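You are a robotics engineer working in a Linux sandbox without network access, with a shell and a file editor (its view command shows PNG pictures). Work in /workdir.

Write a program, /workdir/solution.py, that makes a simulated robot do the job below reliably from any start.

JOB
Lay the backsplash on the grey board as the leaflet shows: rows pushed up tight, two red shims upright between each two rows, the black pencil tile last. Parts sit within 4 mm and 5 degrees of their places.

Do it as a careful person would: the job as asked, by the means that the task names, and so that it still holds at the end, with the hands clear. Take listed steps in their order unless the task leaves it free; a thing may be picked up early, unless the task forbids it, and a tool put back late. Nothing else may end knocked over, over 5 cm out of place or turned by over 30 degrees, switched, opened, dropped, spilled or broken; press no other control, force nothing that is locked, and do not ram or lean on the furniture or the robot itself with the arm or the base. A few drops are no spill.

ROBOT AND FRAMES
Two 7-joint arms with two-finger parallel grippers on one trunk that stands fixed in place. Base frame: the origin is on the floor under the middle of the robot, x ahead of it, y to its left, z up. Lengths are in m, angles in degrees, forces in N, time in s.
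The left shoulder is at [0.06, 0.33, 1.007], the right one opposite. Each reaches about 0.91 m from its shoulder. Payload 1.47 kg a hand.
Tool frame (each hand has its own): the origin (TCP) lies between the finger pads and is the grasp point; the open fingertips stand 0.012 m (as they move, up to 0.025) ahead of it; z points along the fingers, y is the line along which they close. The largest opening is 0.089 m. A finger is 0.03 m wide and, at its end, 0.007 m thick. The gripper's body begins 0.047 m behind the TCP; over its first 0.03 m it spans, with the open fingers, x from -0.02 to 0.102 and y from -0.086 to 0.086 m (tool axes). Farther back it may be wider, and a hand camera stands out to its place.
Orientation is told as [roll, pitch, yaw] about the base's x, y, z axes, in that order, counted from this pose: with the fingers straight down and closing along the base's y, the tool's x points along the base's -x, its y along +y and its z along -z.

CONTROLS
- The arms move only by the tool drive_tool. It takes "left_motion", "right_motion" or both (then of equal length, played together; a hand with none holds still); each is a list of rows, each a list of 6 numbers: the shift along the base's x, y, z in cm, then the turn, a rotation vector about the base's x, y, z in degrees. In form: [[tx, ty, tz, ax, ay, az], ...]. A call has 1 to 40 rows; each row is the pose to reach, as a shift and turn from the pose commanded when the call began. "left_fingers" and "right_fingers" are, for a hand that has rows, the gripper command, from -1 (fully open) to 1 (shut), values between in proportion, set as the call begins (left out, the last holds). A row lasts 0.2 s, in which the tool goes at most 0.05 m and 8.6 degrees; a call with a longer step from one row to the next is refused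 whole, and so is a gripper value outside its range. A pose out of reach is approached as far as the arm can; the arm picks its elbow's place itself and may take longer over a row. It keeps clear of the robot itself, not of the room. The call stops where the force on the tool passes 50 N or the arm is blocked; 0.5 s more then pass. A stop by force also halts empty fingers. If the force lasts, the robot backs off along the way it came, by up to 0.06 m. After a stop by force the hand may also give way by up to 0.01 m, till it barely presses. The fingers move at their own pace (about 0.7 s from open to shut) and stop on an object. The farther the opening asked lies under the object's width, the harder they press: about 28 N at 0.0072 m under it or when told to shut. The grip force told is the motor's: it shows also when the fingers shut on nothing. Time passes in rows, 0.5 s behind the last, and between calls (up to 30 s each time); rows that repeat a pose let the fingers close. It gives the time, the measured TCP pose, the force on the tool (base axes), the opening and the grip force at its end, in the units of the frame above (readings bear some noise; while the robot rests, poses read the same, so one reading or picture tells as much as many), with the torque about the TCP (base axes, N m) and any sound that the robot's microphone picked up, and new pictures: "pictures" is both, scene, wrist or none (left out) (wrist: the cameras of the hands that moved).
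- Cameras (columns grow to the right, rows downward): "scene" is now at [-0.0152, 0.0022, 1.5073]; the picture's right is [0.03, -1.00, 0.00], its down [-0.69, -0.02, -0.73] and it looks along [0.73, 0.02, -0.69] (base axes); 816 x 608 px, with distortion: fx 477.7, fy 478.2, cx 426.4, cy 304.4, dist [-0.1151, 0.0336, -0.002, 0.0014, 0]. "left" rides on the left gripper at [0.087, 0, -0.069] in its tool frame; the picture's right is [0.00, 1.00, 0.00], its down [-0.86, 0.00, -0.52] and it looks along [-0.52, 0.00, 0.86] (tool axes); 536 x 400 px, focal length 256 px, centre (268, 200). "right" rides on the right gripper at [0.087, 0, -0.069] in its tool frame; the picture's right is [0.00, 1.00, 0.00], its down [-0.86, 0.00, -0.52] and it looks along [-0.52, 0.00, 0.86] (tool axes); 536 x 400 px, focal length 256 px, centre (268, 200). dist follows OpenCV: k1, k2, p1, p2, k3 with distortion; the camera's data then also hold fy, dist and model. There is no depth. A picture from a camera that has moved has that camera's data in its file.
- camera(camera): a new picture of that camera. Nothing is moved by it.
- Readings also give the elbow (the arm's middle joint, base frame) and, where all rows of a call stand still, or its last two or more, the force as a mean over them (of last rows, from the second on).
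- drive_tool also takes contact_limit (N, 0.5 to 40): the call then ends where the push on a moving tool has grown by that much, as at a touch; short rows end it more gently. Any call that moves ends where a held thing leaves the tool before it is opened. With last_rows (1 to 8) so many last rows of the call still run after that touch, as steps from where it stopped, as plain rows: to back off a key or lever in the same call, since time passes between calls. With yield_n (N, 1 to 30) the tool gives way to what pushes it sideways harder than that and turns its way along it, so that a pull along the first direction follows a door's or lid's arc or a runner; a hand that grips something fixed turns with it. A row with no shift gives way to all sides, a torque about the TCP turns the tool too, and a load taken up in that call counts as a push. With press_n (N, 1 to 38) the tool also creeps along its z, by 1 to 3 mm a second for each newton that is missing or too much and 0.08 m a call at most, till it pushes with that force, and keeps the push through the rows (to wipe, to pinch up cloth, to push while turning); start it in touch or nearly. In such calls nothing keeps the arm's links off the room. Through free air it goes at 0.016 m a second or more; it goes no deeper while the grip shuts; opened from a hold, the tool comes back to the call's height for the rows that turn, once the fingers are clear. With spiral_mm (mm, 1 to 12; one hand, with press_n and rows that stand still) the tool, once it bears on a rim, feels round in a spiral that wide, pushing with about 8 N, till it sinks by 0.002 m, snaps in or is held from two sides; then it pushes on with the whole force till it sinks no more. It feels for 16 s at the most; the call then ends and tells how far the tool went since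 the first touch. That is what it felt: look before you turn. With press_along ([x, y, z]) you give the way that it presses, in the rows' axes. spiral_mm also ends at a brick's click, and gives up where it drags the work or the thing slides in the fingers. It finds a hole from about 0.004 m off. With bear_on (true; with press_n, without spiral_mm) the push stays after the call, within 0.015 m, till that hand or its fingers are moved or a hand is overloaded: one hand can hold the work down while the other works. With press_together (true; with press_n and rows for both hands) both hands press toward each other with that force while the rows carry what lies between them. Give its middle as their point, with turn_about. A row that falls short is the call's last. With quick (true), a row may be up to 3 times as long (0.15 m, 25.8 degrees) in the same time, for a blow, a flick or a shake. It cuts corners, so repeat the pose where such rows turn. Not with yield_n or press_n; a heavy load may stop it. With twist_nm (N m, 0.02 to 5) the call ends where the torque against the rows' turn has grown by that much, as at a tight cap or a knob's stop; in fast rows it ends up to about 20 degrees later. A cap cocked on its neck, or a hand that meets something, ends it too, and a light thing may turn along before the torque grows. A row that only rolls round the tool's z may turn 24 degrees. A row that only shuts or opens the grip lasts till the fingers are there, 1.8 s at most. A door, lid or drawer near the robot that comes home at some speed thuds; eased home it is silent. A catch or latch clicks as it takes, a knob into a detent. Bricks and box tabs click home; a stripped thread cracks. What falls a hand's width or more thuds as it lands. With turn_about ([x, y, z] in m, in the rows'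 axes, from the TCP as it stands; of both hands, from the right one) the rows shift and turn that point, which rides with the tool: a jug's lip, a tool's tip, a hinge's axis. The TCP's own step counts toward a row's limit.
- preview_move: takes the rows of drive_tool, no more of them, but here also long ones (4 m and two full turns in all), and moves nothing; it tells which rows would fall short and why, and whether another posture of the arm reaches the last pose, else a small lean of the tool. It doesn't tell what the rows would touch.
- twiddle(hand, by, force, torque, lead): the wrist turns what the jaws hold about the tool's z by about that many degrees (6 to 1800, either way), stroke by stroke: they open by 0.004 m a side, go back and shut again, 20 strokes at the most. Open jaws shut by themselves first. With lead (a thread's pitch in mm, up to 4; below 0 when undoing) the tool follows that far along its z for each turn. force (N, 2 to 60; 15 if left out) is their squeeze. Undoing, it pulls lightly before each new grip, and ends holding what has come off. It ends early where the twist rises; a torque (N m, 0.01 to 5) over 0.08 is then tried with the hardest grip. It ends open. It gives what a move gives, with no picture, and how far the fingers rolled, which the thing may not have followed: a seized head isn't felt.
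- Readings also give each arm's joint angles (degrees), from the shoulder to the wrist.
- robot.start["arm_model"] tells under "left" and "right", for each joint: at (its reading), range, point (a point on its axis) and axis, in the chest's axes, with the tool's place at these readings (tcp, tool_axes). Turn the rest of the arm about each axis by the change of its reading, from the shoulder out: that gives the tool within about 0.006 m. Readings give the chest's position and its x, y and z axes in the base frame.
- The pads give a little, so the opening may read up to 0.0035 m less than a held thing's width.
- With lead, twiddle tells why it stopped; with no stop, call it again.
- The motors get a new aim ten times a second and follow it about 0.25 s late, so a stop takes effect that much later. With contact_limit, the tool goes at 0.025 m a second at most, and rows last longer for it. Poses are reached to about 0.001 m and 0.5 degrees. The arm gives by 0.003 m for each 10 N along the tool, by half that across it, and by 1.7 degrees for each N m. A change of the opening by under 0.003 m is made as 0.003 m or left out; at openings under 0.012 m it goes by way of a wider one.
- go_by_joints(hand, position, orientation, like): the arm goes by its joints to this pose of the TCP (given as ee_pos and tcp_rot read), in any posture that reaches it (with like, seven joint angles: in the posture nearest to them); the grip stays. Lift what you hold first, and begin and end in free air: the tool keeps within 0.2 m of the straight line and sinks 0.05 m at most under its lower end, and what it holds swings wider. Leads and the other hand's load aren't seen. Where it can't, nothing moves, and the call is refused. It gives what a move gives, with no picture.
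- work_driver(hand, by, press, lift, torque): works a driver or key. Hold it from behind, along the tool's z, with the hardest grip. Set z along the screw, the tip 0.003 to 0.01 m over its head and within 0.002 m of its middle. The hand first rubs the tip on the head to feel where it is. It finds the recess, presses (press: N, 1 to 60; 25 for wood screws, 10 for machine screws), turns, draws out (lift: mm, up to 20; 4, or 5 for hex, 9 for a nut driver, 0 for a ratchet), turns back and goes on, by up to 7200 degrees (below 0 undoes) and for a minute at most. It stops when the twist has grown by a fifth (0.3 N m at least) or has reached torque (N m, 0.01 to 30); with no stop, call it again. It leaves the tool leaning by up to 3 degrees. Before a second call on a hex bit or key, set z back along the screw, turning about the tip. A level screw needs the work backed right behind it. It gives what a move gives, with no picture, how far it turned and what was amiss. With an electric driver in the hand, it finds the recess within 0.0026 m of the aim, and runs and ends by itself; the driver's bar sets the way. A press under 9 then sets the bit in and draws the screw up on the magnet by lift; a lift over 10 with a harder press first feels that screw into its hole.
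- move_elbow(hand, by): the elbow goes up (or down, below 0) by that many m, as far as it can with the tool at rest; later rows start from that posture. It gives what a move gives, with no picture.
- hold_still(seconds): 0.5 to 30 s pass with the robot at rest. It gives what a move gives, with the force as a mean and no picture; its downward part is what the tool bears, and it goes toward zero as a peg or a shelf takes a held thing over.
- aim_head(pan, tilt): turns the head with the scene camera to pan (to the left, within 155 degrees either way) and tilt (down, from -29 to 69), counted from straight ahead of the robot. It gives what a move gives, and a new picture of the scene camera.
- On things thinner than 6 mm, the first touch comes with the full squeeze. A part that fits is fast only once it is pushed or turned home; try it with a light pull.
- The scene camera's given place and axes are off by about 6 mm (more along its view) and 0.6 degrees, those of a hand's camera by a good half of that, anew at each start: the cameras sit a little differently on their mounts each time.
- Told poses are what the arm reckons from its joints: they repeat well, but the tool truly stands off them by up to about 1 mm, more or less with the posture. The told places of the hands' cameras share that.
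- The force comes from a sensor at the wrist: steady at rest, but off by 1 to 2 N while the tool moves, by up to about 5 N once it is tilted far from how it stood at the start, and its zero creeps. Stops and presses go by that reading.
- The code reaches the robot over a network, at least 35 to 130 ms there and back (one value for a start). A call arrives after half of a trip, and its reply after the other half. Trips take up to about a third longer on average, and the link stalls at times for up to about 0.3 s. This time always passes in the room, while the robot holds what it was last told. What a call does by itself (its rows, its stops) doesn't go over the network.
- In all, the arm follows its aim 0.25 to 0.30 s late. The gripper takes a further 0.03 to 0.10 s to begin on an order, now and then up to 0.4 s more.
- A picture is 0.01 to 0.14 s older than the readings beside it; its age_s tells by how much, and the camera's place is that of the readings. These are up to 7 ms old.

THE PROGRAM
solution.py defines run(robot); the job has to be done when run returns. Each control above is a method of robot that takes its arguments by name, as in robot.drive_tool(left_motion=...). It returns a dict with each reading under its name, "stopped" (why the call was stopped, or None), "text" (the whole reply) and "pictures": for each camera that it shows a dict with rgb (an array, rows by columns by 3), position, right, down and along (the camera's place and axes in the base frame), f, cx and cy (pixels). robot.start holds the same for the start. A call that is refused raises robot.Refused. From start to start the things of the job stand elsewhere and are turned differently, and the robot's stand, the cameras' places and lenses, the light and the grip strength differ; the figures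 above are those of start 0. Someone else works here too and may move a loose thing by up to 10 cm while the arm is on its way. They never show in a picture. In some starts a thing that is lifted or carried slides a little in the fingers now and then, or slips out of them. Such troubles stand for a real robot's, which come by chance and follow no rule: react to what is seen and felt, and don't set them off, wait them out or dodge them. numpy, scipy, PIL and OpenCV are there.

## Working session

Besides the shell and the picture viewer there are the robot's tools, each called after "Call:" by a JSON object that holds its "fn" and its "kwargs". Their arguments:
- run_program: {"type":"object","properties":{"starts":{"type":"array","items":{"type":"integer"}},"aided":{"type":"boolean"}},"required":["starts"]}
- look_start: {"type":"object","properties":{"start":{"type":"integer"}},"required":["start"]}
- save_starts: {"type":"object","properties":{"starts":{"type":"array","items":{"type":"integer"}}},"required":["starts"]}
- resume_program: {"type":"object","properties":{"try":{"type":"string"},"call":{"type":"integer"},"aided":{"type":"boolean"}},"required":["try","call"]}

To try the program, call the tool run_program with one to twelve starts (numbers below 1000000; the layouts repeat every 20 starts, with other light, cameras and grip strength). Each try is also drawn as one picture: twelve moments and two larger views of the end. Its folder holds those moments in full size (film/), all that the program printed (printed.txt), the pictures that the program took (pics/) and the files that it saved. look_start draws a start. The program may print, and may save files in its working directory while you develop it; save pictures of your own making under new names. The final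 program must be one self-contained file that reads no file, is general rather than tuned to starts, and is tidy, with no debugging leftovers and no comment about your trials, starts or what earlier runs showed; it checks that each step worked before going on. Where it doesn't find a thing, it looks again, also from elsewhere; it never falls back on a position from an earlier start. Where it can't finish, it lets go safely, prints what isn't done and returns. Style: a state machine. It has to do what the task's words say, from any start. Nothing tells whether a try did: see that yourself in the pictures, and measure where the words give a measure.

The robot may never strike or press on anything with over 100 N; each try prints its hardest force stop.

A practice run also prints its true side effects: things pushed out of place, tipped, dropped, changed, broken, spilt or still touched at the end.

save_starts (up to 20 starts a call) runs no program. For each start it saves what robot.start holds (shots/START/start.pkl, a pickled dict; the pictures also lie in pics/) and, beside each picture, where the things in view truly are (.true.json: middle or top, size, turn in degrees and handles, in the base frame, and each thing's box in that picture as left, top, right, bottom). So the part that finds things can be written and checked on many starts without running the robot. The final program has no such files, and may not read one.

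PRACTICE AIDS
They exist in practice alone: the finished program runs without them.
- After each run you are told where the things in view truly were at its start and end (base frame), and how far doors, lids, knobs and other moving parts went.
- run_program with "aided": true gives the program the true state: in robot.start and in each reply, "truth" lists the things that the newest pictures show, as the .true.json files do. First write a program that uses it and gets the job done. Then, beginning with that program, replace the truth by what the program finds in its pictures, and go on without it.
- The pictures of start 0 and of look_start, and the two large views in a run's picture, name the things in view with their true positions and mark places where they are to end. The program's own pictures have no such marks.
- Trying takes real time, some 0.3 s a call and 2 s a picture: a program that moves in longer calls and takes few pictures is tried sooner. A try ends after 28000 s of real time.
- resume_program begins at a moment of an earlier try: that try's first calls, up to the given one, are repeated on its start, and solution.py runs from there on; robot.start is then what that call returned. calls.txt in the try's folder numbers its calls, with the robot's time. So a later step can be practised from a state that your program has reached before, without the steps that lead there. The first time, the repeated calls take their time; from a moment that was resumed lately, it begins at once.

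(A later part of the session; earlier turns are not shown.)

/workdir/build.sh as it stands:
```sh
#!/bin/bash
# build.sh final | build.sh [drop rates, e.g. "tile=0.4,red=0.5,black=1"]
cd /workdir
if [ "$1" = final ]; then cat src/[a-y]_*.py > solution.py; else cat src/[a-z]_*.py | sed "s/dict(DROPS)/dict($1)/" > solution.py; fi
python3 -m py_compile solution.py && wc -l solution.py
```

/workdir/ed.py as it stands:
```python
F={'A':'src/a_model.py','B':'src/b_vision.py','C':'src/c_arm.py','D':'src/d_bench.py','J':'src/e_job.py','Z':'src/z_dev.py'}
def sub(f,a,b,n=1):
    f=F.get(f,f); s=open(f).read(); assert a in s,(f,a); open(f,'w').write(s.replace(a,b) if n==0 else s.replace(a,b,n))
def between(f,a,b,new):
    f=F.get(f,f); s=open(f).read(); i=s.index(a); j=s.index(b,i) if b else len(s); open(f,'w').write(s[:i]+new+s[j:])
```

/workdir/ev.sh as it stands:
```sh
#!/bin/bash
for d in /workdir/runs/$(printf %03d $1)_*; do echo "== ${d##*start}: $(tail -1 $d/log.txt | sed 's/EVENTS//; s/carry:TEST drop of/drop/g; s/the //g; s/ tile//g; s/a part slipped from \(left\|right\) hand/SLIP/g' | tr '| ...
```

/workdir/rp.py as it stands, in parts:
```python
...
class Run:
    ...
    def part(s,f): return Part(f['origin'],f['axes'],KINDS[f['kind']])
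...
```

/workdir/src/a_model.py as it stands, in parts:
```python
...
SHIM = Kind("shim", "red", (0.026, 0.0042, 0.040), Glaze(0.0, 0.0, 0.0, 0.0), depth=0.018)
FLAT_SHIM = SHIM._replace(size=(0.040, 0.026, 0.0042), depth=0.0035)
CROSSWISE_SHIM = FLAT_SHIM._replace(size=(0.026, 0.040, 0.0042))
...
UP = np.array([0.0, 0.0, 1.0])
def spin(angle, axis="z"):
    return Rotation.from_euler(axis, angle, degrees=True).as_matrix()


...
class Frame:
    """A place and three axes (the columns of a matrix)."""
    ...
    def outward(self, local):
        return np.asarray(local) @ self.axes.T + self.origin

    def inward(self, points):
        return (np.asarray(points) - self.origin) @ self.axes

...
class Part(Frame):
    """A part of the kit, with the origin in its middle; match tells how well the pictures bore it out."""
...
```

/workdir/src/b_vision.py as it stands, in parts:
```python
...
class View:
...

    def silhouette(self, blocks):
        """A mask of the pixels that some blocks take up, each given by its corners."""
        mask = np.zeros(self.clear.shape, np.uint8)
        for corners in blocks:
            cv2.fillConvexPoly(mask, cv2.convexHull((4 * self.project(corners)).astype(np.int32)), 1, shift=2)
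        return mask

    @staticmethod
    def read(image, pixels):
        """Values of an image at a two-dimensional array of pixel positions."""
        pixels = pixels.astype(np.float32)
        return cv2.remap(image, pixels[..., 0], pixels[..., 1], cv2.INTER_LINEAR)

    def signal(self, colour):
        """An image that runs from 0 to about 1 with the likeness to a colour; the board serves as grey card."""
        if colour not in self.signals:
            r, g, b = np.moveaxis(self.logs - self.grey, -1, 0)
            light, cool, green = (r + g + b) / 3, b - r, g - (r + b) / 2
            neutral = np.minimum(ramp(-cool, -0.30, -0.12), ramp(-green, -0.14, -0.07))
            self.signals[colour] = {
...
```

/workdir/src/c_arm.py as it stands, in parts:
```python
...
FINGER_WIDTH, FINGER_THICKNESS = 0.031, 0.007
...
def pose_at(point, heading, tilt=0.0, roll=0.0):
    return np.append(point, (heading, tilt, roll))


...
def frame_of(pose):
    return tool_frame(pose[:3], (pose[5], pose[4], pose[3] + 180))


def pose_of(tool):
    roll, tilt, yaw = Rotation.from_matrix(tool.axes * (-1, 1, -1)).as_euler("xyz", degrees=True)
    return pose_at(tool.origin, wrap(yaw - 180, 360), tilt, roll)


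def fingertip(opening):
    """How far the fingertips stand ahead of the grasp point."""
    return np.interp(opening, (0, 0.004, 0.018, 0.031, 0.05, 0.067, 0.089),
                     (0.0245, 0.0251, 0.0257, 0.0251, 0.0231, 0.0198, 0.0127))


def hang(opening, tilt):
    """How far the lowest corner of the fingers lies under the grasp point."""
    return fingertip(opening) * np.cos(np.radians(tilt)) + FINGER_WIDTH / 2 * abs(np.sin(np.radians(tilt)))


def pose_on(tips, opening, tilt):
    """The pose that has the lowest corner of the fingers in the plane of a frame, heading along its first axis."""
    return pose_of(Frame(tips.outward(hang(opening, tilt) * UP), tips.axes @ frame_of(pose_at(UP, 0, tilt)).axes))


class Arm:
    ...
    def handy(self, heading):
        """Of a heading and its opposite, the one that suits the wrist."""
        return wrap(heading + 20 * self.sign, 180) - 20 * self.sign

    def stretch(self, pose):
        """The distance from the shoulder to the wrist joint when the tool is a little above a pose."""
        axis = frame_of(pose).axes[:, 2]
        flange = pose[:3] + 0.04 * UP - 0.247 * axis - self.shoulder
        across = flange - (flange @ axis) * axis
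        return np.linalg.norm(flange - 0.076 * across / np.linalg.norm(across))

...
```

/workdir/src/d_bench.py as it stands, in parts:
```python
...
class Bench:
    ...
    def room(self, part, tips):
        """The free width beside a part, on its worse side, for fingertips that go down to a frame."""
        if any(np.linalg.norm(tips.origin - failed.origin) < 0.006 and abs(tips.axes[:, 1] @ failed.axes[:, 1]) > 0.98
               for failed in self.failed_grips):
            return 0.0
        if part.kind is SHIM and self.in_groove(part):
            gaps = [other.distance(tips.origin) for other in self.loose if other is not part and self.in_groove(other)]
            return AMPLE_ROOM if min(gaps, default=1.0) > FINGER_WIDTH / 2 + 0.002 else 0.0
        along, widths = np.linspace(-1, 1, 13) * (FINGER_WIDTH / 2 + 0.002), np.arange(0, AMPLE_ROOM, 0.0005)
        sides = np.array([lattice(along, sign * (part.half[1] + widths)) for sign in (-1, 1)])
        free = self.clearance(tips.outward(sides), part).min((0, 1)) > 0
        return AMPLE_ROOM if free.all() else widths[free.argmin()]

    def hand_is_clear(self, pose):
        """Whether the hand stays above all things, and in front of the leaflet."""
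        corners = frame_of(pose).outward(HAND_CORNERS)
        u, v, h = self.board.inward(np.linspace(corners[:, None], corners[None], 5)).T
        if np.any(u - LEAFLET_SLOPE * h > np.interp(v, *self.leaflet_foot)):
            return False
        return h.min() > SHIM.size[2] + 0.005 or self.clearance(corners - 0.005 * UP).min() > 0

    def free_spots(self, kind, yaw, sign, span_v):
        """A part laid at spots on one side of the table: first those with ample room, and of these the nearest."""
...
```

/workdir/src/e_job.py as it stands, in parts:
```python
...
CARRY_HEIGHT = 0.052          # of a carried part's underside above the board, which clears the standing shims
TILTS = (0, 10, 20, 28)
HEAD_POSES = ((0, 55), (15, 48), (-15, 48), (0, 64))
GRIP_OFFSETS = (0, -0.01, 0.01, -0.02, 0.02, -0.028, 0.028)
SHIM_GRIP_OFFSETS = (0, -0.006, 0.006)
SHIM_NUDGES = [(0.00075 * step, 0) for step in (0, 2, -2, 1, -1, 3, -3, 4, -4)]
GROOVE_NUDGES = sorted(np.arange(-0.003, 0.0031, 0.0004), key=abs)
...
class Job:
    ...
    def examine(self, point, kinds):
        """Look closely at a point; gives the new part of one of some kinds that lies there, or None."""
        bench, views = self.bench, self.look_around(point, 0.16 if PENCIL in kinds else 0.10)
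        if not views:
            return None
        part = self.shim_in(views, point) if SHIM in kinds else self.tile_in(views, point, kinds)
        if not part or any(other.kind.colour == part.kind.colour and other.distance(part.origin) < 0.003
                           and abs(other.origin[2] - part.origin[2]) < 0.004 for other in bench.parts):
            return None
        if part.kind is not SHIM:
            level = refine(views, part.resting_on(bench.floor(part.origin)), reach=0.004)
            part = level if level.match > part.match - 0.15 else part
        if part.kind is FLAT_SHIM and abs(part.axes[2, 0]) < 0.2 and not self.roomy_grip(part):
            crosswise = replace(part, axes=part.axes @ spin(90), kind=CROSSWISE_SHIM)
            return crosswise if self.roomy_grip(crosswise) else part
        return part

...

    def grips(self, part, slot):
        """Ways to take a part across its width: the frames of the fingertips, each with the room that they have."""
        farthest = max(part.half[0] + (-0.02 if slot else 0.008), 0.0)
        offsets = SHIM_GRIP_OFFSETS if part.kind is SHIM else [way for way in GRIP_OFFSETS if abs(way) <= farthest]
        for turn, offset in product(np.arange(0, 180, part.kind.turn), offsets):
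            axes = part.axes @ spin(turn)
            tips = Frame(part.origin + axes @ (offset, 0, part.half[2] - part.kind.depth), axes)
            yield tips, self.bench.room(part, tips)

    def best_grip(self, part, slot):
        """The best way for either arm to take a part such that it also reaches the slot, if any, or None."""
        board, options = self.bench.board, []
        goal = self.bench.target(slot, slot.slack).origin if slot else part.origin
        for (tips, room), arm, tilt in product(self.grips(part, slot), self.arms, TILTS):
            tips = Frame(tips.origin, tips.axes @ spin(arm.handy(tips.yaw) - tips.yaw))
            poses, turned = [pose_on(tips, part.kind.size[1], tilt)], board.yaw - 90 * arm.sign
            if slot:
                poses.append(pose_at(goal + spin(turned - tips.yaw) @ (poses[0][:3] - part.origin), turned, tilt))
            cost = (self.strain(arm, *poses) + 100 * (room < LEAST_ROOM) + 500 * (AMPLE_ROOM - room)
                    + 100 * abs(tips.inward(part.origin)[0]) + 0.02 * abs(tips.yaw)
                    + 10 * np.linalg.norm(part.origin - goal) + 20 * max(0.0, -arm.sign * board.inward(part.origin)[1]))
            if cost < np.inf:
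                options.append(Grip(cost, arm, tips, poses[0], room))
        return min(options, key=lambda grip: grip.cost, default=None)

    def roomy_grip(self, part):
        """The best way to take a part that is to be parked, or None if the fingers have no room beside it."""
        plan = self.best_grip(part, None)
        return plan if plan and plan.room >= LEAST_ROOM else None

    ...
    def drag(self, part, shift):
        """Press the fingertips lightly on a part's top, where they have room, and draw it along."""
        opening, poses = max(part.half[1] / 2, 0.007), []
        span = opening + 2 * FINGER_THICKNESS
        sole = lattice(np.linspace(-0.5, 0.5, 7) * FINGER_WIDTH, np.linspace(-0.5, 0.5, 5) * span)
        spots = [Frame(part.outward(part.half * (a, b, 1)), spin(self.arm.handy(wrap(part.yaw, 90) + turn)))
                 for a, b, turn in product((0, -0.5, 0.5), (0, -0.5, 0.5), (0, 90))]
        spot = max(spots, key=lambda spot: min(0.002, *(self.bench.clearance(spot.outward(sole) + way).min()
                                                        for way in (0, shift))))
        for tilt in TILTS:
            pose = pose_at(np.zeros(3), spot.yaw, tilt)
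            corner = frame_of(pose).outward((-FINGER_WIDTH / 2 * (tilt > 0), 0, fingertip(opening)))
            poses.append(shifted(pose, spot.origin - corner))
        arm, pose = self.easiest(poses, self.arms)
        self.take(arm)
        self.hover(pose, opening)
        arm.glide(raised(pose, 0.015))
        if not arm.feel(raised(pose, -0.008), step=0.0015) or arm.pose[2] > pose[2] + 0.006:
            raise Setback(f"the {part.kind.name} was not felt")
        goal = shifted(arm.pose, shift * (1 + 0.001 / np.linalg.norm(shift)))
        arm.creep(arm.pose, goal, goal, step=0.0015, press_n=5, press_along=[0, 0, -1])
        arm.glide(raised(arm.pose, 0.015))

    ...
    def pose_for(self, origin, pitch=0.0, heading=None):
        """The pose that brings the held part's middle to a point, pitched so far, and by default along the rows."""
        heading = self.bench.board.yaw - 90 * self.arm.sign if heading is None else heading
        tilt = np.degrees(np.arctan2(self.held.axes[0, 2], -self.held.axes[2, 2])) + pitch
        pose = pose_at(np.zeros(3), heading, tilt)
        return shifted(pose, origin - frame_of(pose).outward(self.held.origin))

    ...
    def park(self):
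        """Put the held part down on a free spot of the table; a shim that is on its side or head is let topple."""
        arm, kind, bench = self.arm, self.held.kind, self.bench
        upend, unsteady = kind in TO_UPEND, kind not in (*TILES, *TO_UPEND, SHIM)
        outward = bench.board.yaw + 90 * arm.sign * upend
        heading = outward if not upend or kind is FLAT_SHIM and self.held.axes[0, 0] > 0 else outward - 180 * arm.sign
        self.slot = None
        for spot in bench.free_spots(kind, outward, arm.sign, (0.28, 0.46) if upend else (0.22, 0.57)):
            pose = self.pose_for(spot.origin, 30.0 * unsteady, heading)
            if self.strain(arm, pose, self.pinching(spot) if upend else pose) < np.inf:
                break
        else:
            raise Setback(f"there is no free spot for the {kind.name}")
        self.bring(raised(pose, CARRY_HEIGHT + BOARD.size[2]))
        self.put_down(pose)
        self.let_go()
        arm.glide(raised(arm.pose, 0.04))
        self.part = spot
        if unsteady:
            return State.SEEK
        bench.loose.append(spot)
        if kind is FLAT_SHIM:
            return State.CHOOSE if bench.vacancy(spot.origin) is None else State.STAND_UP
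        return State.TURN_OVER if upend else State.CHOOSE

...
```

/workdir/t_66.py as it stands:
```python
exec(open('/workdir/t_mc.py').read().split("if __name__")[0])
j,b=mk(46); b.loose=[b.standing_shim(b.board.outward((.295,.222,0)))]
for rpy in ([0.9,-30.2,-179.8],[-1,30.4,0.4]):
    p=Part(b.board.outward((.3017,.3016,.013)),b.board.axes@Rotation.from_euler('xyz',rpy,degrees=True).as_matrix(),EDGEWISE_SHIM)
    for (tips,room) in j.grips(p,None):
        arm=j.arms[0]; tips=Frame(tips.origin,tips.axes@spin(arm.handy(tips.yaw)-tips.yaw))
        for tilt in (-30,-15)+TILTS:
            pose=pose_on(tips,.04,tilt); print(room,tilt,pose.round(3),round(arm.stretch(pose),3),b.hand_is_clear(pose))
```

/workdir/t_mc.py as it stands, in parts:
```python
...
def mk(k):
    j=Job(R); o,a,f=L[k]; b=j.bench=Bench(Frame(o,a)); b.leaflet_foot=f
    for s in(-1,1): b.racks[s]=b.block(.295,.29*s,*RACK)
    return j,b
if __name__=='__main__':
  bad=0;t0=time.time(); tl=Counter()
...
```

```bash
cd /workdir && cat > t_78.py <<'E'
exec(open('/workdir/t_mc.py').read().split("if __name__")[0])
j,b=mk(58); b.loose=[]
print(b.board.origin, [(round(v,2),round(float(np.interp(v,*b.leaflet_foot)),3)) for v in np.arange(0.1,0.4,0.02)])
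p=Part(b.board.outward((.350,.280,-.0089)),b.board.axes@spin(55.6),FLAT_SHIM)
c=replace(p,axes=p.axes@spin(90),kind=CROSSWISE_SHIM)
for q in (p,c):
    print(q.kind.size)
    for (tips,room) in j.grips(q,None):
        arm=j.arms[0]; tips=Frame(tips.origin,tips.axes@spin(arm.handy(tips.yaw)-tips.yaw))
        print(round(room,4), tips.inward(q.origin).round(3), round(tips.yaw), [(tilt, round(arm.stretch(pose_on(tips,q.kind.size[1],tilt)),3), b.hand_is_clear(pose_on(tips,q.kind.size[1],tilt))) for tilt in (20,28,40,55)])
E
python3 t_78.py; sed -n 1,60p runs/038_start78/log.txt >/dev/null; grep -n "examined\|SETBACK\|seen \|^FREE\|^GRIP\|^PARK" runs/038_start78/log.txt | sed -n 40,90p | cut -c1-220
```

```text
[0.3191007  0.05941911 0.7506    ] [(np.float64(0.1), 0.359), (np.float64(0.12), 0.355), (np.float64(0.14), 0.351), (np.float64(0.16), 0.349), (np.float64(0.18), 0.345), (np.float64(0.2), 0.345), (np.float64(0.22), 0.345), (np.float64(0.24), 0.349), (np.float64(0.26), 0.367), (np.float64(0.28), 0.419), (np.float64(0.3), 0.48), (np.float64(0.32), 0.48), (np.float64(0.34), 0.48), (np.float64(0.36), 0.48), (np.float64(0.38), 0.48), (np.float64(0.4), 0.48)]
(0.04, 0.026, 0.0042)
0.0155 [0.    0.    0.001] 56 [(20, np.float64(0.49), False), (28, np.float64(0.476), False), (40, np.float64(0.46), False), (55, np.float64(0.45), False)]
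0.0085 [0.01  0.    0.001] 56 [(20, np.float64(0.485), False), (28, np.float64(0.472), False), (40, np.float64(0.456), False), (55, np.float64(0.447), False)]
0.018 [-0.01  -0.     0.001] 56 [(20, np.float64(0.495), False), (28, np.float64(0.48), False), (40, np.float64(0.464), False), (55, np.float64(0.454), False)]
0.0015 [0.02  0.    0.001] 56 [(20, np.float64(0.481), False), (28, np.float64(0.467), False), (40, np.float64(0.453), False), (55, np.float64(0.444), False)]
0.018 [-0.02  -0.     0.001] 56 [(20, np.float64(0.5), False), (28, np.float64(0.485), False), (40, np.float64(0.468), False), (55, np.float64(0.457), False)]
0.0 [0.028 0.    0.001] 56 [(20, np.float64(0.477), False), (28, np.float64(0.464), False), (40, np.float64(0.45), False), (55, np.float64(0.442), False)]
0.018 [-0.028 -0.     0.001] 56 [(20, np.float64(0.504), False), (28, np.float64(0.489), False), (40, np.float64(0.471), False), (55, np.float64(0.46), False)]
(0.026, 0.04, 0.0042)
0.013 [0.    0.    0.001] -34 [(20, np.float64(0.469), False), (28, np.float64(0.447), np.True_), (40, np.float64(0.422), np.True_), (55, np.float64(0.404), np.True_)]
0.018 [-0.01   0.     0.001] -34 [(20, np.float64(0.477), False), (28, np.float64(0.455), False), (40, np.float64(0.429), np.True_), (55, np.float64(0.411), np.True_)]
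0.0 [ 0.01  -0.     0.001] -34 [(20, np.float64(0.461), False), (28, np.float64(0.44), np.True_), (40, np.float64(0.415), np.True_), (55, np.float64(0.397), np.True_)]
0.018 [-0.02   0.     0.001] -34 [(20, np.float64(0.484), False), (28, np.float64(0.463), False), (40, np.float64(0.437), np.True_), (55, np.float64(0.418), np.True_)]
0.0 [ 0.02  -0.     0.001] -34 [(20, np.float64(0.454), np.True_), (28, np.float64(0.433), np.True_), (40, np.float64(0.408), np.True_), (55, np.float64(0.39), np.True_)]
600:  seen shim uvh [ 293.5 -316.     6. ] rpy [0. 0. 0.] m1.00 ('right', array([0.2, 0. , 0. ]), 0.018)
601:GRIP [None]
605:PARK [None]
619:  examined [ 126. -293.   -0.] -> ('shim uvh [ 130.6 -294.    -8.9] rpy [ 0.   0.  90.2] m0.92', (0.04, 0.026, 0.0042)) | TRUE tile shim [ 130.3 -294.    -9. ] y0 t90.0
624:  seen shim uvh [ 131.2 -294.6   -8.9] rpy [ 0.   0.  90.2] m0.92 ('right', array([90.4,  0. ,  0. ]), 0.018)
625:GRIP [None]
629:PARK [None]
657:  examined [ 312. -232.   -0.] -> ('shim uvh [ 293.7 -227.9   13. ] rpy [ 1.1  0.  89.7] m0.91', (0.026, 0.0042, 0.04)) | TRUE tile shim [ 294.6 -228.6   13. ] y90 t0.0
671:  seen shim uvh [296.5 289.8  13. ] rpy [ 0.  0. 90.] m0.97 ('left', array([-89.8,   0. ,   0. ]), 0.018)
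672:GRIP [shim of row 3 at +110 mm]
680:  SETBACK TEST beside
697:  examined [324. 211.  -0.] -> ('shim uvh [326.  216.   -8.9] rpy [ 0.   0.  92.8] m0.68', (0.04, 0.026, 0.0042)) | TRUE tile shim [326.2 215.2  -9. ] y2 t90.0
699:  SETBACK the shim is out of reach
717:  examined [324. 211.  -0.] -> ('shim uvh [325.9 215.9  -8.9] rpy [0. 0. 3.] m0.71', (0.026, 0.04, 0.0042)) | TRUE tile shim [326.2 215.2  -9. ] y2 t90.0
722:  seen shim uvh [324.7 216.   -8.9] rpy [0. 0. 2.] m0.91 ('left', array([ 2.2, 28. ,  0. ]), np.float64(0.0))
723:FREE [None]
724:  SETBACK a place is out of reach
742:  examined [324. 211.  -0.] -> ('shim uvh [326.1 216.1  -8.9] rpy [ 0.   0.  92.9] m0.69', (0.04, 0.026, 0.0042)) | TRUE tile shim [326.2 215.2  -9. ] y2 t90.0
744:  SETBACK the shim is out of reach
762:  examined [324. 211.  -0.] -> ('shim uvh [326.2 216.   -8.9] rpy [ 0.   0.  93.1] m0.66', (0.04, 0.026, 0.0042)) | TRUE tile shim [326.2 215.2  -9. ] y2 t90.0
764:  SETBACK the shim is out of reach
782:  examined [324. 211.  -0.] -> ('shim uvh [325.9 216.   -8.9] rpy [ 0.   0.  93.2] m0.67', (0.04, 0.026, 0.0042)) | TRUE tile shim [326.2 215.2  -9. ] y2 t90.0
784:  SETBACK the shim is out of reach
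802:  examined [324. 211.  -0.] -> ('shim uvh [326.  216.1  -8.9] rpy [0.  0.  3.1] m0.67', (0.026, 0.04, 0.0042)) | TRUE tile shim [326.2 215.2  -9. ] y2 t90.0
807:  seen shim uvh [324.6 215.2  -8.9] rpy [0.  0.  1.8] m0.89 ('left', array([ 2., 28.,  0.]), np.float64(0.0))
808:FREE [None]
809:GRIP [None]
813:  SETBACK the fingers missed the shim
832:  examined [324. 224.  -0.] -> ('shim uvh [325.5 229.3  -8.9] rpy [0. 0. 2.] m0.71', (0.026, 0.04, 0.0042)) | TRUE tile shim [325.3 228.2  -9. ] y2 t90.0
837:  seen shim uvh [324.9 229.2  -8.9] rpy [0.  0.  1.4] m0.92 ('left', array([ 1.6, 28. ,  0. ]), np.float64(0.0))
838:FREE [None]
839:  SETBACK a place is out of reach
857:  examined [324. 224.  -0.] -> ('shim uvh [325.5 229.2  -8.9] rpy [0.  0.  2.1] m0.75', (0.026, 0.04, 0.0042)) | TRUE tile shim [325.3 228.2  -9. ] y2 t90.0
862:  seen shim uvh [324.9 229.1  -8.9] rpy [0.  0.  1.4] m0.92 ('left', array([ 1.6, 28. ,  0. ]), np.float64(0.0))
863:FREE [None]
864:GRIP [None]
868:  SETBACK the fingers missed the shim
887:  examined [323. 239.  -0.] -> ('shim uvh [324.2 244.   -8.9] rpy [   0.     0.  -179.7] m0.72', (0.026, 0.04, 0.0042)) | TRUE tile shim [324.3 243.2  -9. ] y1 t90.0
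892:  seen shim uvh [324.2 243.4  -8.9] rpy [   0.     0.  -179.9] m0.92 ('left', array([ 0.3, 28. ,  0. ]), np.float64(0.0))
893:FREE [None]
894:  SETBACK a place is out of reach
912:  examined [323. 239.  -0.] -> ('shim uvh [324.4 244.1  -8.9] rpy [  0.    0.  179.9] m0.71', (0.026, 0.04, 0.0042)) | TRUE tile shim [324.3 243.2  -9. ] y1 t90.0
917:  seen shim uvh [324.1 243.5  -8.9] rpy [   0.     0.  -179.9] m0.92 ('left', array([ 0.3, 28. ,  0. ]), np.float64(0.0))
918:FREE [None]
919:GRIP [None]
923:  SETBACK the fingers missed the shim
942:  examined [323. 252.  -0.] -> ('shim uvh [324.4 257.4  -8.9] rpy [  0.    0.  179.4] m0.72', (0.026, 0.04, 0.0042)) | TRUE tile shim [324.4 257.2  -9. ] y0 t90.0
947:  seen shim uvh [323.6 257.1  -8.9] rpy [   0.     0.  -178.8] m0.94 ('left', array([ 1.4, 28. ,  0. ]), np.float64(0.0))
948:FREE [None]
949:  SETBACK a place is out of reach
967:  examined [323. 252.  -0.] -> ('shim uvh [324.  257.3  -8.9] rpy [ 0.   0.  -0.6] m0.72', (0.026, 0.04, 0.0042)) | TRUE tile shim [324.4 257.2  -9. ] y0 t90.0
```

```bash
cd /workdir && sed -i 's/for tilt in (-30,-15)+TILTS:/for tilt in TILTS+(40,50,55):/' t_66.py && python3 t_66.py | sed 's/np.float64//g' | head -60
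```

```text
0.018 0 [  0.786   0.263   0.79    0.48  -30.2     0.9  ] 0.79 True
0.018 10 [  0.787   0.264   0.792   0.646 -20.201   0.829] 0.748 True
0.018 20 [  0.788   0.264   0.793   0.792 -10.202   0.79 ] 0.704 True
0.018 28 [ 0.788  0.264  0.794  0.902 -2.203  0.778] 0.668 True
0.018 40 [0.788 0.264 0.793 1.067 9.796 0.789] 0.616 True
0.018 50 [ 0.787  0.264  0.792  1.212 19.795  0.827] 0.576 True
0.018 55 [ 0.787  0.264  0.792  1.292 24.794  0.857] 0.558 True
0.018 0 [  0.794   0.264   0.785   0.48  -30.2     0.9  ] 0.798 True
0.018 10 [  0.795   0.264   0.787   0.646 -20.201   0.829] 0.756 True
0.018 20 [  0.796   0.264   0.788   0.792 -10.202   0.79 ] 0.712 True
0.018 28 [ 0.796  0.264  0.788  0.902 -2.203  0.778] 0.676 True
0.018 40 [0.796 0.264 0.788 1.067 9.796 0.789] 0.624 True
0.018 50 [ 0.796  0.264  0.787  1.212 19.795  0.827] 0.584 True
0.018 55 [ 0.795  0.264  0.787  1.292 24.794  0.857] 0.566 True
0.018 0 [  0.777   0.263   0.795   0.48  -30.2     0.9  ] 0.782 True
0.018 10 [  0.778   0.263   0.797   0.646 -20.201   0.829] 0.74 True
0.018 20 [  0.779   0.263   0.798   0.792 -10.202   0.79 ] 0.696 True
0.018 28 [ 0.779  0.264  0.799  0.902 -2.203  0.778] 0.66 True
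0.018 40 [0.779 0.263 0.798 1.067 9.796 0.789] 0.608 True
0.018 50 [ 0.779  0.263  0.798  1.212 19.795  0.827] 0.568 True
0.018 55 [ 0.778  0.263  0.797  1.292 24.794  0.857] 0.549 True
0.018 0 [  0.786   0.264   0.79    0.68  -30.4     1.   ] 0.79 True
0.018 10 [  0.787   0.264   0.792   0.865 -20.401   0.92 ] 0.748 True
0.018 20 [  0.788   0.264   0.793   1.027 -10.403   0.877] 0.705 True
0.018 28 [ 0.788  0.264  0.793  1.15  -2.404  0.863] 0.669 True
0.018 40 [0.788 0.264 0.793 1.332 9.595 0.875] 0.617 True
0.018 50 [ 0.787  0.264  0.792  1.493 19.594  0.916] 0.577 True
0.018 55 [ 0.787  0.264  0.792  1.581 24.593  0.949] 0.559 True
0.018 0 [  0.777   0.263   0.795   0.68  -30.4     1.   ] 0.782 True
0.018 10 [  0.778   0.264   0.797   0.865 -20.401   0.92 ] 0.74 True
0.018 20 [  0.779   0.264   0.798   1.027 -10.403   0.877] 0.697 True
0.018 28 [ 0.779  0.264  0.799  1.15  -2.404  0.863] 0.661 True
0.018 40 [0.779 0.264 0.798 1.332 9.595 0.875] 0.609 True
0.018 50 [ 0.779  0.264  0.797  1.493 19.594  0.916] 0.569 True
0.018 55 [ 0.778  0.264  0.797  1.581 24.593  0.949] 0.55 True
0.018 0 [  0.794   0.264   0.785   0.68  -30.4     1.   ] 0.799 True
0.018 10 [  0.795   0.264   0.787   0.865 -20.401   0.92 ] 0.756 True
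0.018 20 [  0.796   0.264   0.788   1.027 -10.403   0.877] 0.713 True
0.018 28 [ 0.797  0.264  0.788  1.15  -2.404  0.863] 0.677 True
0.018 40 [0.796 0.264 0.788 1.332 9.595 0.875] 0.625 True
0.018 50 [ 0.796  0.264  0.787  1.493 19.594  0.916] 0.585 True
0.018 55 [ 0.796  0.264  0.787  1.581 24.593  0.949] 0.567 True
```

```bash
cd /workdir && mkdir -p old/src_038 && cp src/* old/src_038/ && cat > e42.py <<'E'
from ed import *
sub('J','TILTS = (0, 10, 20, 28)\n','TILTS = (0, 10, 20, 28)\nSTEEP_TILTS = (*TILTS, 40)          # for a fallen shim, which may lie close to the leaflet or lean toward it\n')
sub('J','SHIM_GRIP_OFFSETS = (0, -0.006, 0.006)\n','SHIM_GRIP_OFFSETS = {SHIM: (0, -0.006, 0.006), CROSSWISE_SHIM: (-0.009, 0.009)}\n')
sub('J','''        offsets = SHIM_GRIP_OFFSETS if part.kind is SHIM else [way for way in GRIP_OFFSETS if abs(way) <= farthest]
''','''        offsets = SHIM_GRIP_OFFSETS.get(part.kind, [way for way in GRIP_OFFSETS if abs(way) <= farthest])
''')
sub('J','product(self.grips(part, slot), self.arms, TILTS):','product(self.grips(part, slot), self.arms, self.tilts(part)):')
sub('J','''    def grips(self, part, slot):''','''    @staticmethod
    def tilts(part):
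        return STEEP_TILTS if part.kind.colour == "red" and part.kind is not SHIM else TILTS

    def grips(self, part, slot):''')
sub('J','''        for tilt in TILTS:
            pose = pose_at(np.zeros(3), spot.yaw, tilt)''','''        for tilt in self.tilts(part):
            pose = pose_at(np.zeros(3), spot.yaw, tilt)''')
sub('J','''        for spot in bench.free_spots(kind, outward, arm.sign, (0.28, 0.46) if upend else (0.22, 0.57)):
            pose = self.pose_for(spot.origin, 30.0 * unsteady, heading)
''','''        spots = bench.free_spots(kind, outward, arm.sign, (0.28, 0.46) if upend else (0.22, 0.57))
        for spot, pitch in product(spots, (30.0, -30.0) if unsteady else (0.0,)):
            pose = self.pose_for(spot.origin, pitch, heading)
''')
sub('C','''    """The pose that has the lowest corner of the fingers in the plane of a frame, heading along its first axis."""
    return pose_of(Frame(tips.outward(hang(opening, tilt) * UP), tips.axes @ frame_of(pose_at(UP, 0, tilt)).axes))
''','''    """The pose that heads along a frame's first axis, with the fingers' lowest corner at its origin or just short."""
    axes = frame_of(pose_at(UP, 0, tilt)).axes
    lead = axes[0] @ (-FINGER_WIDTH / 2, 0, fingertip(opening))
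    return pose_of(Frame(tips.outward((-max(lead, 0), 0, hang(opening, tilt))), tips.axes @ axes))
''')
sub('D','''               for failed in self.failed_grips):
            return 0.0''','''               for failed in self.failed_grips):
            return -0.004''')
E
PYTHONPATH=. python3 e42.py && python3 - <<'E'
exec(open('/workdir/t_mc.py').read().split("if __name__")[0])
for t in (0,10,20,28,40):
    axes = frame_of(pose_at(UP, 0, t)).axes
    print(t, axes.round(2).tolist(), axes[0] @ (-FINGER_WIDTH / 2, 0, fingertip(.04)), axes[2] @ (-FINGER_WIDTH / 2, 0, fingertip(.04)), hang(.04,t))
E
python3 t_mc.py | cut -c1-200
```

```text
0 [[1.0, -0.0, -0.0], [-0.0, -1.0, -0.0], [-0.0, 0.0, -1.0]] -0.0155 -0.02415263157894737 0.02415263157894737
10 [[0.98, -0.0, 0.17], [-0.0, -1.0, -0.0], [0.17, 0.0, -0.98]] -0.01107045971214426 -0.02647724558843228 0.026477245588432275
20 [[0.94, -0.0, 0.34], [-0.0, -1.0, -0.0], [0.34, 0.0, -0.94]] -0.006304549107857928 -0.02799736188884541 0.027997361888845412
28 [[0.88, -0.0, 0.47], [-0.0, -1.0, -0.0], [0.47, 0.0, -0.88]] -0.0023467139965530895 -0.028602317137021393 0.02860231713702139
40 [[0.77, -0.0, 0.64], [-0.0, -1.0, -0.0], [0.64, 0.0, -0.77]] 0.0036513234519270463 -0.028465197157893942 0.02846519715789394
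Counter({(0, 0): 265, (0, 10): 83}) 2.4185969829559326
Counter({'flat': 374, 'cross': 95, 'tight': 28, 'none': 3})
('none', 6, 0.47, 330, -347, 75, 480)
('none', 11, 0.42, 391, 194, -79, 335)
('none', 12, 0.42, 393, 225, -19, 337)
('tight', 1, 0.32, 257, 268, 72, 480)
('tight', 1, 0.32, 327, -335, -86, 480)
('tight', 2, 0.32, 324, 235, -90, 480)
('tight', 5, 0.47, 260, 193, -78, 420)
('tight', 5, 0.47, 265, -346, 86, 480)
('tight', 5, 0.47, 332, -294, 75, 480)
('tight', 6, 0.47, 255, 326, 69, 480)
('tight', 7, 0.42, 259, -361, 78, 440)
('tight', 7, 0.42, 262, 299, 74, 480)
('tight', 7, 0.42, 332, -319, 72, 421)
('tight', 9, 0.32, 326, -266, -81, 480)
('tight', 10, 0.42, 324, -264, 87, 480)
('tight', 10, 0.42, 333, -234, 68, 387)
('tight', 11, 0.42, 272, -195, 67, 405)
('tight', 11, 0.42, 329, -227, 71, 413)
('tight', 11, 0.42, 329, 274, 81, 480)
('tight', 13, 0.42, 263, -258, 87, 437)
('tight', 13, 0.42, 264, 309, 89, 480)
('tight', 13, 0.42, 325, -217, 88, 425)
('tight', 15, 0.37, 260, -282, 70, 480)
('tight', 15, 0.37, 329, 305, -70, 480)
('tight', 16, 0.32, 270, -191, 59, 429)
('tight', 16, 0.32, 330, -334, -74, 480)
('tight', 17, 0.32, 264, 260, 86, 480)
('tight', 18, 0.32, 261, -301, 79, 480)
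('tight', 18, 0.32, 325, 284, 88, 432)
('tight', 19, 0.47, 262, -321, -81, 371)
('tight', 19, 0.47, 264, 197, 87, 480)
```

```bash
cd /workdir && cat > e43.py <<'E'
from ed import *
sub('J','return crosswise if self.roomy_grip(crosswise) else part','return crosswise if self.roomy_grip(crosswise) or not self.best_grip(part, None) else part')
E
PYTHONPATH=. python3 e43.py && ./build.sh "beside=0.6,rack=0.3"
```

```text
1969 solution.py
```

Call:
{"fn": "run_program", "kwargs": {"starts": [66,78,46,58], "aided": true}}

```text
start 66: the program ran to its end; ended at 2265 s after 865 calls; force stops 0; side effects: none; picture: runs/039_start66/film.png
truly, at the start (base frame, m): white tile middle [0.498, 0.183, 0.745], turned 0.0 degrees; green tile middle [0.517, -0.338, 0.745], turned 2.0 degrees; blue half tile middle [0.616, -0.332, 0.745], turned -83.0 degrees; green half tile middle [0.582, 0.387, 0.745], turned -17.0 degrees; white tile middle [0.667, 0.264, 0.745], turned 4.0 degrees; white tile middle [0.478, 0.379, 0.745], turned -166.0 degrees; tile shim middle [0.765, 0.312, 0.764], turned -90.0 degrees; tile shim middle [0.765, -0.268, 0.764], turned -90.0 degrees; blue tile middle [0.668, -0.436, 0.745], turned 0.0 degrees; white tile middle [0.521, 0.261, 0.745], turned -9.0 degrees; green half tile middle [0.693, -0.337, 0.745], turned -148.0 degrees; tile shim middle [0.765, 0.25, 0.764], turned -90.0 degrees; tile shim middle [0.765, -0.33, 0.764], turned -90.0 degrees; white half tile middle [0.695, 0.366, 0.745], turned 6.0 degrees; blue tile middle [0.539, -0.476, 0.745], turned -25.0 degrees; white tile middle [0.679, 0.166, 0.745], turned -2.0 degrees
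truly, at the end (base frame, m): white tile middle [0.495, 0.041, 0.756], turned -90.0 degrees; green tile middle [0.495, -0.068, 0.756], turned 90.0 degrees; blue half tile middle [0.495, -0.15, 0.756], turned 0.0 degrees; green half tile middle [0.549, 0.07, 0.756], turned -90.0 degrees; white tile middle [0.602, -0.069, 0.756], turned -89.0 degrees; white tile middle [0.661, -0.123, 0.756], turned 90.0 degrees; tile shim middle [0.522, 0.07, 0.771], turned -90.0 degrees; tile shim middle [0.522, -0.151, 0.771], turned -90.0 degrees; blue tile middle [0.603, 0.043, 0.756], turned 90.0 degrees; white tile middle [0.548, -0.013, 0.756], turned -90.0 degrees; green half tile middle [0.604, -0.15, 0.756], turned -90.0 degrees; tile shim middle [0.766, 0.217, 0.764], turned -90.0 degrees; tile shim middle [0.577, -0.151, 0.771], turned -90.0 degrees; white half tile middle [0.658, 0.07, 0.756], turned -90.0 degrees; blue tile middle [0.665, -0.011, 0.756], turned 90.0 degrees; white tile middle [0.549, -0.123, 0.756], turned -90.0 degrees
No shim is in sight and in reach.
Not done: the shim of row 4 at -110 mm is missing; the pencil tile of row 5 at +0 mm is missing; the blue tile of row 4 at +28 mm is off its place; the white tile of row 4 at -82 mm is off its place.
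calls 865 t 2265.0 setbacks 14

start 78: the program ran to its end; ended at 1587 s after 643 calls; force stops 0; side effects: none; picture: runs/039_start78/film.png
truly, at the start (base frame, m): white tile middle [0.328, 0.273, 0.745], turned -12.0 degrees; green tile middle [0.356, -0.233, 0.745], turned -20.0 degrees; blue half tile middle [0.461, -0.22, 0.745], turned 2.0 degrees; green half tile middle [0.462, 0.438, 0.745], turned -5.0 degrees; white tile middle [0.499, 0.358, 0.745], turned 15.0 degrees; white tile middle [0.36, 0.457, 0.745], turned 4.0 degrees; tile shim middle [0.615, 0.412, 0.764], turned -90.0 degrees; tile shim middle [0.615, -0.168, 0.764], turned -90.0 degrees; blue tile middle [0.478, -0.355, 0.745], turned 13.0 degrees; white tile middle [0.328, 0.355, 0.745], turned 4.0 degrees; green half tile middle [0.549, -0.221, 0.745], turned 3.0 degrees; tile shim middle [0.615, 0.35, 0.764], turned -90.0 degrees; tile shim middle [0.615, -0.23, 0.764], turned -90.0 degrees; white half tile middle [0.555, 0.48, 0.745], turned 21.0 degrees; blue tile middle [0.342, -0.357, 0.745], turned 19.0 degrees; white tile middle [0.497, 0.246, 0.745], turned 8.0 degrees
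truly, at the end (base frame, m): white tile middle [0.345, 0.142, 0.756], turned -90.0 degrees; green tile middle [0.345, 0.034, 0.756], turned 90.0 degrees; blue half tile middle [0.345, -0.05, 0.756], turned 90.0 degrees; green half tile middle [0.399, 0.17, 0.756], turned -90.0 degrees; white tile middle [0.399, 0.086, 0.756], turned -89.0 degrees; white tile middle [0.454, 0.031, 0.756], turned -90.0 degrees; tile shim middle [0.372, 0.17, 0.771], turned -90.0 degrees; tile shim middle [0.372, -0.051, 0.771], turned -90.0 degrees; blue tile middle [0.453, 0.143, 0.756], turned 90.0 degrees; white tile middle [0.399, -0.023, 0.756], turned -90.0 degrees; green half tile middle [0.453, -0.05, 0.756], turned 90.0 degrees; tile shim middle [0.481, 0.17, 0.771], turned -90.0 degrees; tile shim middle [0.426, -0.051, 0.771], turned 90.0 degrees; white half tile middle [0.508, 0.17, 0.756], turned -90.0 degrees; blue tile middle [0.507, 0.088, 0.756], turned 90.0 degrees; white tile middle [0.508, -0.023, 0.756], turned -90.0 degrees
The backsplash is laid.
calls 643 t 1586.6 setbacks 5

start 46: the program ran to its end; ended at 1338 s after 527 calls; force stops 0; side effects: none; picture: runs/039_start46/film.png
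truly, at the start (base frame, m): white tile middle [0.497, 0.183, 0.745], turned 0.0 degrees; green tile middle [0.518, -0.338, 0.745], turned 2.0 degrees; blue half tile middle [0.616, -0.332, 0.745], turned -83.0 degrees; green half tile middle [0.582, 0.387, 0.745], turned -17.0 degrees; white tile middle [0.667, 0.264, 0.745], turned 4.0 degrees; white tile middle [0.477, 0.38, 0.745], turned -166.0 degrees; tile shim middle [0.765, 0.312, 0.764], turned -90.0 degrees; tile shim middle [0.765, -0.268, 0.764], turned -90.0 degrees; blue tile middle [0.668, -0.436, 0.745], turned 0.0 degrees; white tile middle [0.52, 0.261, 0.745], turned -9.0 degrees; green half tile middle [0.694, -0.337, 0.745], turned -148.0 degrees; tile shim middle [0.765, 0.25, 0.764], turned -90.0 degrees; tile shim middle [0.765, -0.33, 0.764], turned -90.0 degrees; white half tile middle [0.695, 0.366, 0.745], turned 6.0 degrees; blue tile middle [0.539, -0.476, 0.745], turned -25.0 degrees; white tile middle [0.679, 0.166, 0.745], turned -2.0 degrees
truly, at the end (base frame, m): white tile middle [0.495, 0.041, 0.756], turned -90.0 degrees; green tile middle [0.495, -0.067, 0.756], turned 90.0 degrees; blue half tile middle [0.495, -0.15, 0.756], turned 0.0 degrees; green half tile middle [0.549, 0.07, 0.756], turned -90.0 degrees; white tile middle [0.604, -0.067, 0.756], turned -91.0 degrees; white tile middle [0.658, -0.122, 0.756], turned 90.0 degrees; tile shim middle [0.631, 0.07, 0.771], turned -90.0 degrees; tile shim middle [0.576, 0.07, 0.771], turned -90.0 degrees; blue tile middle [0.603, 0.043, 0.756], turned 90.0 degrees; white tile middle [0.549, -0.013, 0.756], turned -90.0 degrees; green half tile middle [0.603, -0.15, 0.756], turned -90.0 degrees; tile shim middle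 [0.631, -0.149, 0.771], turned -90.0 degrees; tile shim middle [0.522, -0.15, 0.771], turned 90.0 degrees; white half tile middle [0.658, 0.07, 0.756], turned -90.0 degrees; blue tile middle [0.657, -0.012, 0.756], turned 90.0 degrees; white tile middle [0.549, -0.123, 0.756], turned -90.0 degrees
The backsplash is laid.
calls 527 t 1338.2 setbacks 5

start 58: the program ran to its end; ended at 1436 s after 659 calls; force stops 0; side effects: none; picture: runs/039_start58/film.png
truly, at the start (base frame, m): white tile middle [0.328, 0.273, 0.745], turned -12.0 degrees; green tile middle [0.356, -0.233, 0.745], turned -20.0 degrees; blue half tile middle [0.461, -0.22, 0.745], turned 2.0 degrees; green half tile middle [0.462, 0.438, 0.745], turned -5.0 degrees; white tile middle [0.499, 0.358, 0.745], turned 15.0 degrees; white tile middle [0.36, 0.457, 0.745], turned 4.0 degrees; tile shim middle [0.615, 0.412, 0.764], turned -90.0 degrees; tile shim middle [0.615, -0.168, 0.764], turned -90.0 degrees; blue tile middle [0.478, -0.355, 0.745], turned 13.0 degrees; white tile middle [0.328, 0.355, 0.745], turned 4.0 degrees; green half tile middle [0.549, -0.221, 0.745], turned 3.0 degrees; tile shim middle [0.615, 0.35, 0.764], turned -90.0 degrees; tile shim middle [0.615, -0.23, 0.764], turned -90.0 degrees; white half tile middle [0.555, 0.48, 0.745], turned 21.0 degrees; blue tile middle [0.342, -0.357, 0.745], turned 19.0 degrees; white tile middle [0.497, 0.246, 0.745], turned 8.0 degrees
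truly, at the end (base frame, m): white tile middle [0.345, 0.142, 0.756], turned -90.0 degrees; green tile middle [0.345, 0.033, 0.756], turned 90.0 degrees; blue half tile middle [0.345, -0.05, 0.756], turned 90.0 degrees; green half tile middle [0.402, 0.17, 0.756], turned -91.0 degrees; white tile middle [0.404, 0.087, 0.756], turned -90.0 degrees; white tile middle [0.36, 0.457, 0.745], turned 4.0 degrees; tile shim middle [0.615, 0.412, 0.764], turned -90.0 degrees; tile shim middle [0.635, -0.219, 0.751], turned -177.0 degrees; blue tile middle [0.478, -0.355, 0.745], turned 13.0 degrees; white tile middle [0.402, -0.022, 0.756], turned -90.0 degrees; green half tile middle [0.549, -0.221, 0.745], turned 3.0 degrees; tile shim middle [0.615, 0.35, 0.764], turned -90.0 degrees; tile shim middle [0.616, -0.269, 0.764], turned -90.0 degrees; white half tile middle [0.555, 0.48, 0.745], turned 21.0 degrees; blue tile middle [0.342, -0.357, 0.745], turned 19.0 degrees; white tile middle [0.497, 0.246, 0.745], turned 8.0 degrees
Not done: the shim of row 2 at +110 mm is missing; the shim of row 2 at -110 mm is missing; the blue tile of row 3 at +82 mm is missing; the white tile of row 3 at -28 mm is missing; the green half tile of row 3 at -110 mm is missing; the shim of row 3 at +110 mm is missing; the shim of row 3 at -110 mm is missing; the white half tile of row 4 at +110 mm is missing; the blue tile of row 4 at +28 mm is missing; the white tile of row 4 at -82 mm is missing; the shim of row 4 at +110 mm is missing; the shim of row 4 at -110 mm is missing; the pencil tile of row 5 at +0 mm is missing; the green half tile of row 2 at +110 mm is off its place; the white tile of row 2 at +28 mm is off its place; the white tile of row 2 at -82 mm is off its place.
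calls 659 t 1436.0 setbacks 31
```

```bash
cd /workdir && ./ev.sh 39; grep -n "examined\|SETBACK\|seen shim\|^FREE\|^GRIP \[None\|^PARK\|RACK \|^STAND" runs/039_start58/log.txt | head -50 | cut -c1-220
```

```text
== 46:  95:SHIFT|136:carry:right arm fell short of its aim|141:PARK|142:approach:shim is not where it was|160:PARK|174:STAND_UP|205:carry:TEST rack shove|311:carry:TEST rack shove|411:approach:shim is not where it was|429:PARK|444:STAND_UP|456:SHIFT|462:SHIFT|500:CENTRE|
== 58:  24:grip:fingers missed blue half|62:SHIFT|98:SHIFT|104:SHIFT|111:SHIFT|(moreSHIFT )| 193:carry:TEST rack both|204:FREE|206:grip:fingers met something beside shim|220:FREE|222:grip:fingers met something beside shim|236:FREE|238:grip:fingers met something beside shim|252:FREE|254:grip:fingers met something beside shim|(moreFREE )| (moregrip:fingers met something beside shim )| 653:grip:fingers met something beside shim|
== 66:  84:carry:SLIP|113:SHIFT|143:SHIFT|162:carry:TEST rack shove|180:SEEK|196:SEEK|211:SEEK|220:carry:SLIP|243:SEEK|(moreSEEK )| 305:carry:right arm fell short of its aim|310:PARK|311:approach:shim is not where it was|329:PARK|345:STAND_UP|389:CENTRE|447:carry:SLIP|449:recover:right arm fell short of its aim|467:PARK|476:stand_up:shim has left fingers|495:PARK|511:STAND_UP|522:carry:SLIP|(morePARK )| 568:STAND_UP|579:SHIFT|(morecarry:SLIP )| 602:free:a place is out of reach|613:FREE|615:grip:fingers met something beside shim|626:FREE|666:STAND_UP|698:carry:TEST beside|713:FREE|717:grip:fingers met something beside shim|732:FREE|(moreSTAND_UP )| 807:SHIFT|
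== 78:  51:SHIFT|100:SHIFT|143:carry:TEST beside|162:PARK|177:PARK|191:STAND_UP|223:carry:TEST rack shove|312:carry:TEST beside|331:PARK|345:STAND_UP|399:SHIFT|426:SHIFT|433:FREE|476:carry:TEST beside|495:PARK|514:STAND_UP|546:carry:TEST beside|562:FREE|(morePARK )| 587:STAND_UP|
54:  SETBACK the fingers missed the blue half tile
67:  examined [ 110. -352.    2.] -> ('blue half tile uvh [ 114.1 -353.6   -6. ] rpy [0.  0.  1.2] m0.85', (0.05, 0.05, 0.01)) | TRUE blue half tile [ 115.6 -354.7   -5.6] y1 t0.0
348:  seen shim uvh [ 294.3 -227.7   13. ] rpy [ 0.  0. 90.] m1.00 ('right', array([90.,  0.,  0.]), 0.018)
359:  SETBACK TEST rack both
362:READ_RACK [shim of row 2 at -110 mm]
366:  RACK -327 m0.90 ; -350 m0.85 | TRUE [ 316. -279.    0.] t90 ; [ 296. -326.   13.] t0
376:  examined [ 315. -285.    0.] -> ('shim uvh [ 314.4 -279.2    1. ] rpy [ -3.4 -38.4   5. ] m0.86', (0.0042, 0.04, 0.026)) | TRUE tile shim [ 315.6 -278.8    0.4] y-177 t90.0
381:  seen shim uvh [ 314.6 -279.2    1.2] rpy [ -3.4 -38.4   5. ] m1.00 ('right', array([ 5. , 38.4,  3.4]), np.float64(0.0))
382:FREE [None]
383:GRIP [None]
386:  SETBACK the fingers met something beside the shim
389:READ_RACK [None]
393:  RACK -328 m0.77 ; -353 m0.75 | TRUE [ 316. -279.    0.] t90 ; [ 297. -328.   13.] t5
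406:  examined [ 314. -277.    0.] -> ('shim uvh [ 314.4 -279.4    0.6] rpy [   2.1   38.6 -175.9] m0.89', (0.0042, 0.04, 0.026)) | TRUE tile shim [ 315.6 -278.8    0.4] y-177 t90.0
411:  seen shim uvh [ 314.4 -280.1    0.6] rpy [   2.1   38.6 -175.9] m1.00 ('right', array([ 4.1, 38.6,  2.1]), np.float64(0.0))
412:FREE [None]
413:GRIP [None]
416:  SETBACK the fingers met something beside the shim
419:READ_RACK [None]
423:  RACK -328 m0.83 ; -353 m0.75 | TRUE [ 316. -279.    0.] t90 ; [ 297. -328.   13.] t5
436:  examined [ 314. -277.    0.] -> ('shim uvh [ 314.2 -279.5    0.9] rpy [ -2.2 -38.5   4.2] m0.89', (0.0042, 0.04, 0.026)) | TRUE tile shim [ 315.6 -278.8    0.4] y-177 t90.0
441:  seen shim uvh [ 314.6 -279.4    1.2] rpy [ -2.2 -38.5   4.2] m1.00 ('right', array([ 4.2, 38.5,  2.2]), np.float64(0.0))
442:FREE [None]
443:GRIP [None]
446:  SETBACK the fingers met something beside the shim
449:READ_RACK [None]
453:  RACK -329 m0.81 ; -354 m0.77 | TRUE [ 316. -279.    0.] t90 ; [ 297. -328.   13.] t5
466:  examined [ 314. -277.    0.] -> ('shim uvh [ 314.2 -279.6    0.9] rpy [  -0.6   38.6 -177.5] m0.93', (0.0042, 0.04, 0.026)) | TRUE tile shim [ 315.6 -278.8    0.4] y-177 t90.0
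471:  seen shim uvh [ 314.5 -280.     1.1] rpy [  -0.6   38.6 -177.5] m1.00 ('right', array([ 2.6, 38.6, -0.6]), -0.004)
472:FREE [None]
473:GRIP [None]
476:  SETBACK the fingers met something beside the shim
479:READ_RACK [None]
483:  RACK -328 m0.84 ; -353 m0.76 | TRUE [ 316. -279.    0.] t90 ; [ 297. -328.   13.] t5
496:  examined [ 314. -277.    0.] -> ('shim uvh [ 314.2 -279.5    0.5] rpy [ -0.6 -38.6   2.9] m0.90', (0.0042, 0.04, 0.026)) | TRUE tile shim [ 315.6 -278.8    0.4] y-177 t90.0
501:  seen shim uvh [ 314.4 -279.7    0.6] rpy [ -0.6 -38.6   2.9] m1.00 ('right', array([ 3. , 38.6,  0.6]), -0.004)
502:FREE [None]
503:GRIP [None]
506:  SETBACK the fingers met something beside the shim
509:READ_RACK [None]
513:  RACK -353 m0.75 ; -329 m0.73 | TRUE [ 316. -279.    0.] t90 ; [ 297. -328.   13.] t5
526:  examined [ 314. -277.    0.] -> ('shim uvh [ 314.3 -279.4    0.5] rpy [ -1.  -38.7   3.7] m0.86', (0.0042, 0.04, 0.026)) | TRUE tile shim [ 315.6 -278.8    0.4] y-177 t90.0
531:  seen shim uvh [ 315.  -279.5    1. ] rpy [ -1.  -38.7   3.7] m1.00 ('right', array([ 3.8, 38.7,  1. ]), -0.004)
532:FREE [None]
533:GRIP [None]
536:  SETBACK the fingers met something beside the shim
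539:READ_RACK [None]
543:  RACK -329 m0.80 ; -354 m0.75 | TRUE [ 316. -279.    0.] t90 ; [ 297. -329.   13.] t5
556:  examined [ 314. -277.    0.] -> ('shim uvh [ 314.4 -279.3    0.8] rpy [ -2.  -38.7   4.1] m0.87', (0.0042, 0.04, 0.026)) | TRUE tile shim [ 315.6 -278.8    0.4] y-177 t90.0
561:  seen shim uvh [ 314.7 -279.6    1. ] rpy [ -2.  -38.7   4.1] m1.00 ('right', array([ 4.2, 38.7,  2. ]), -0.004)
```

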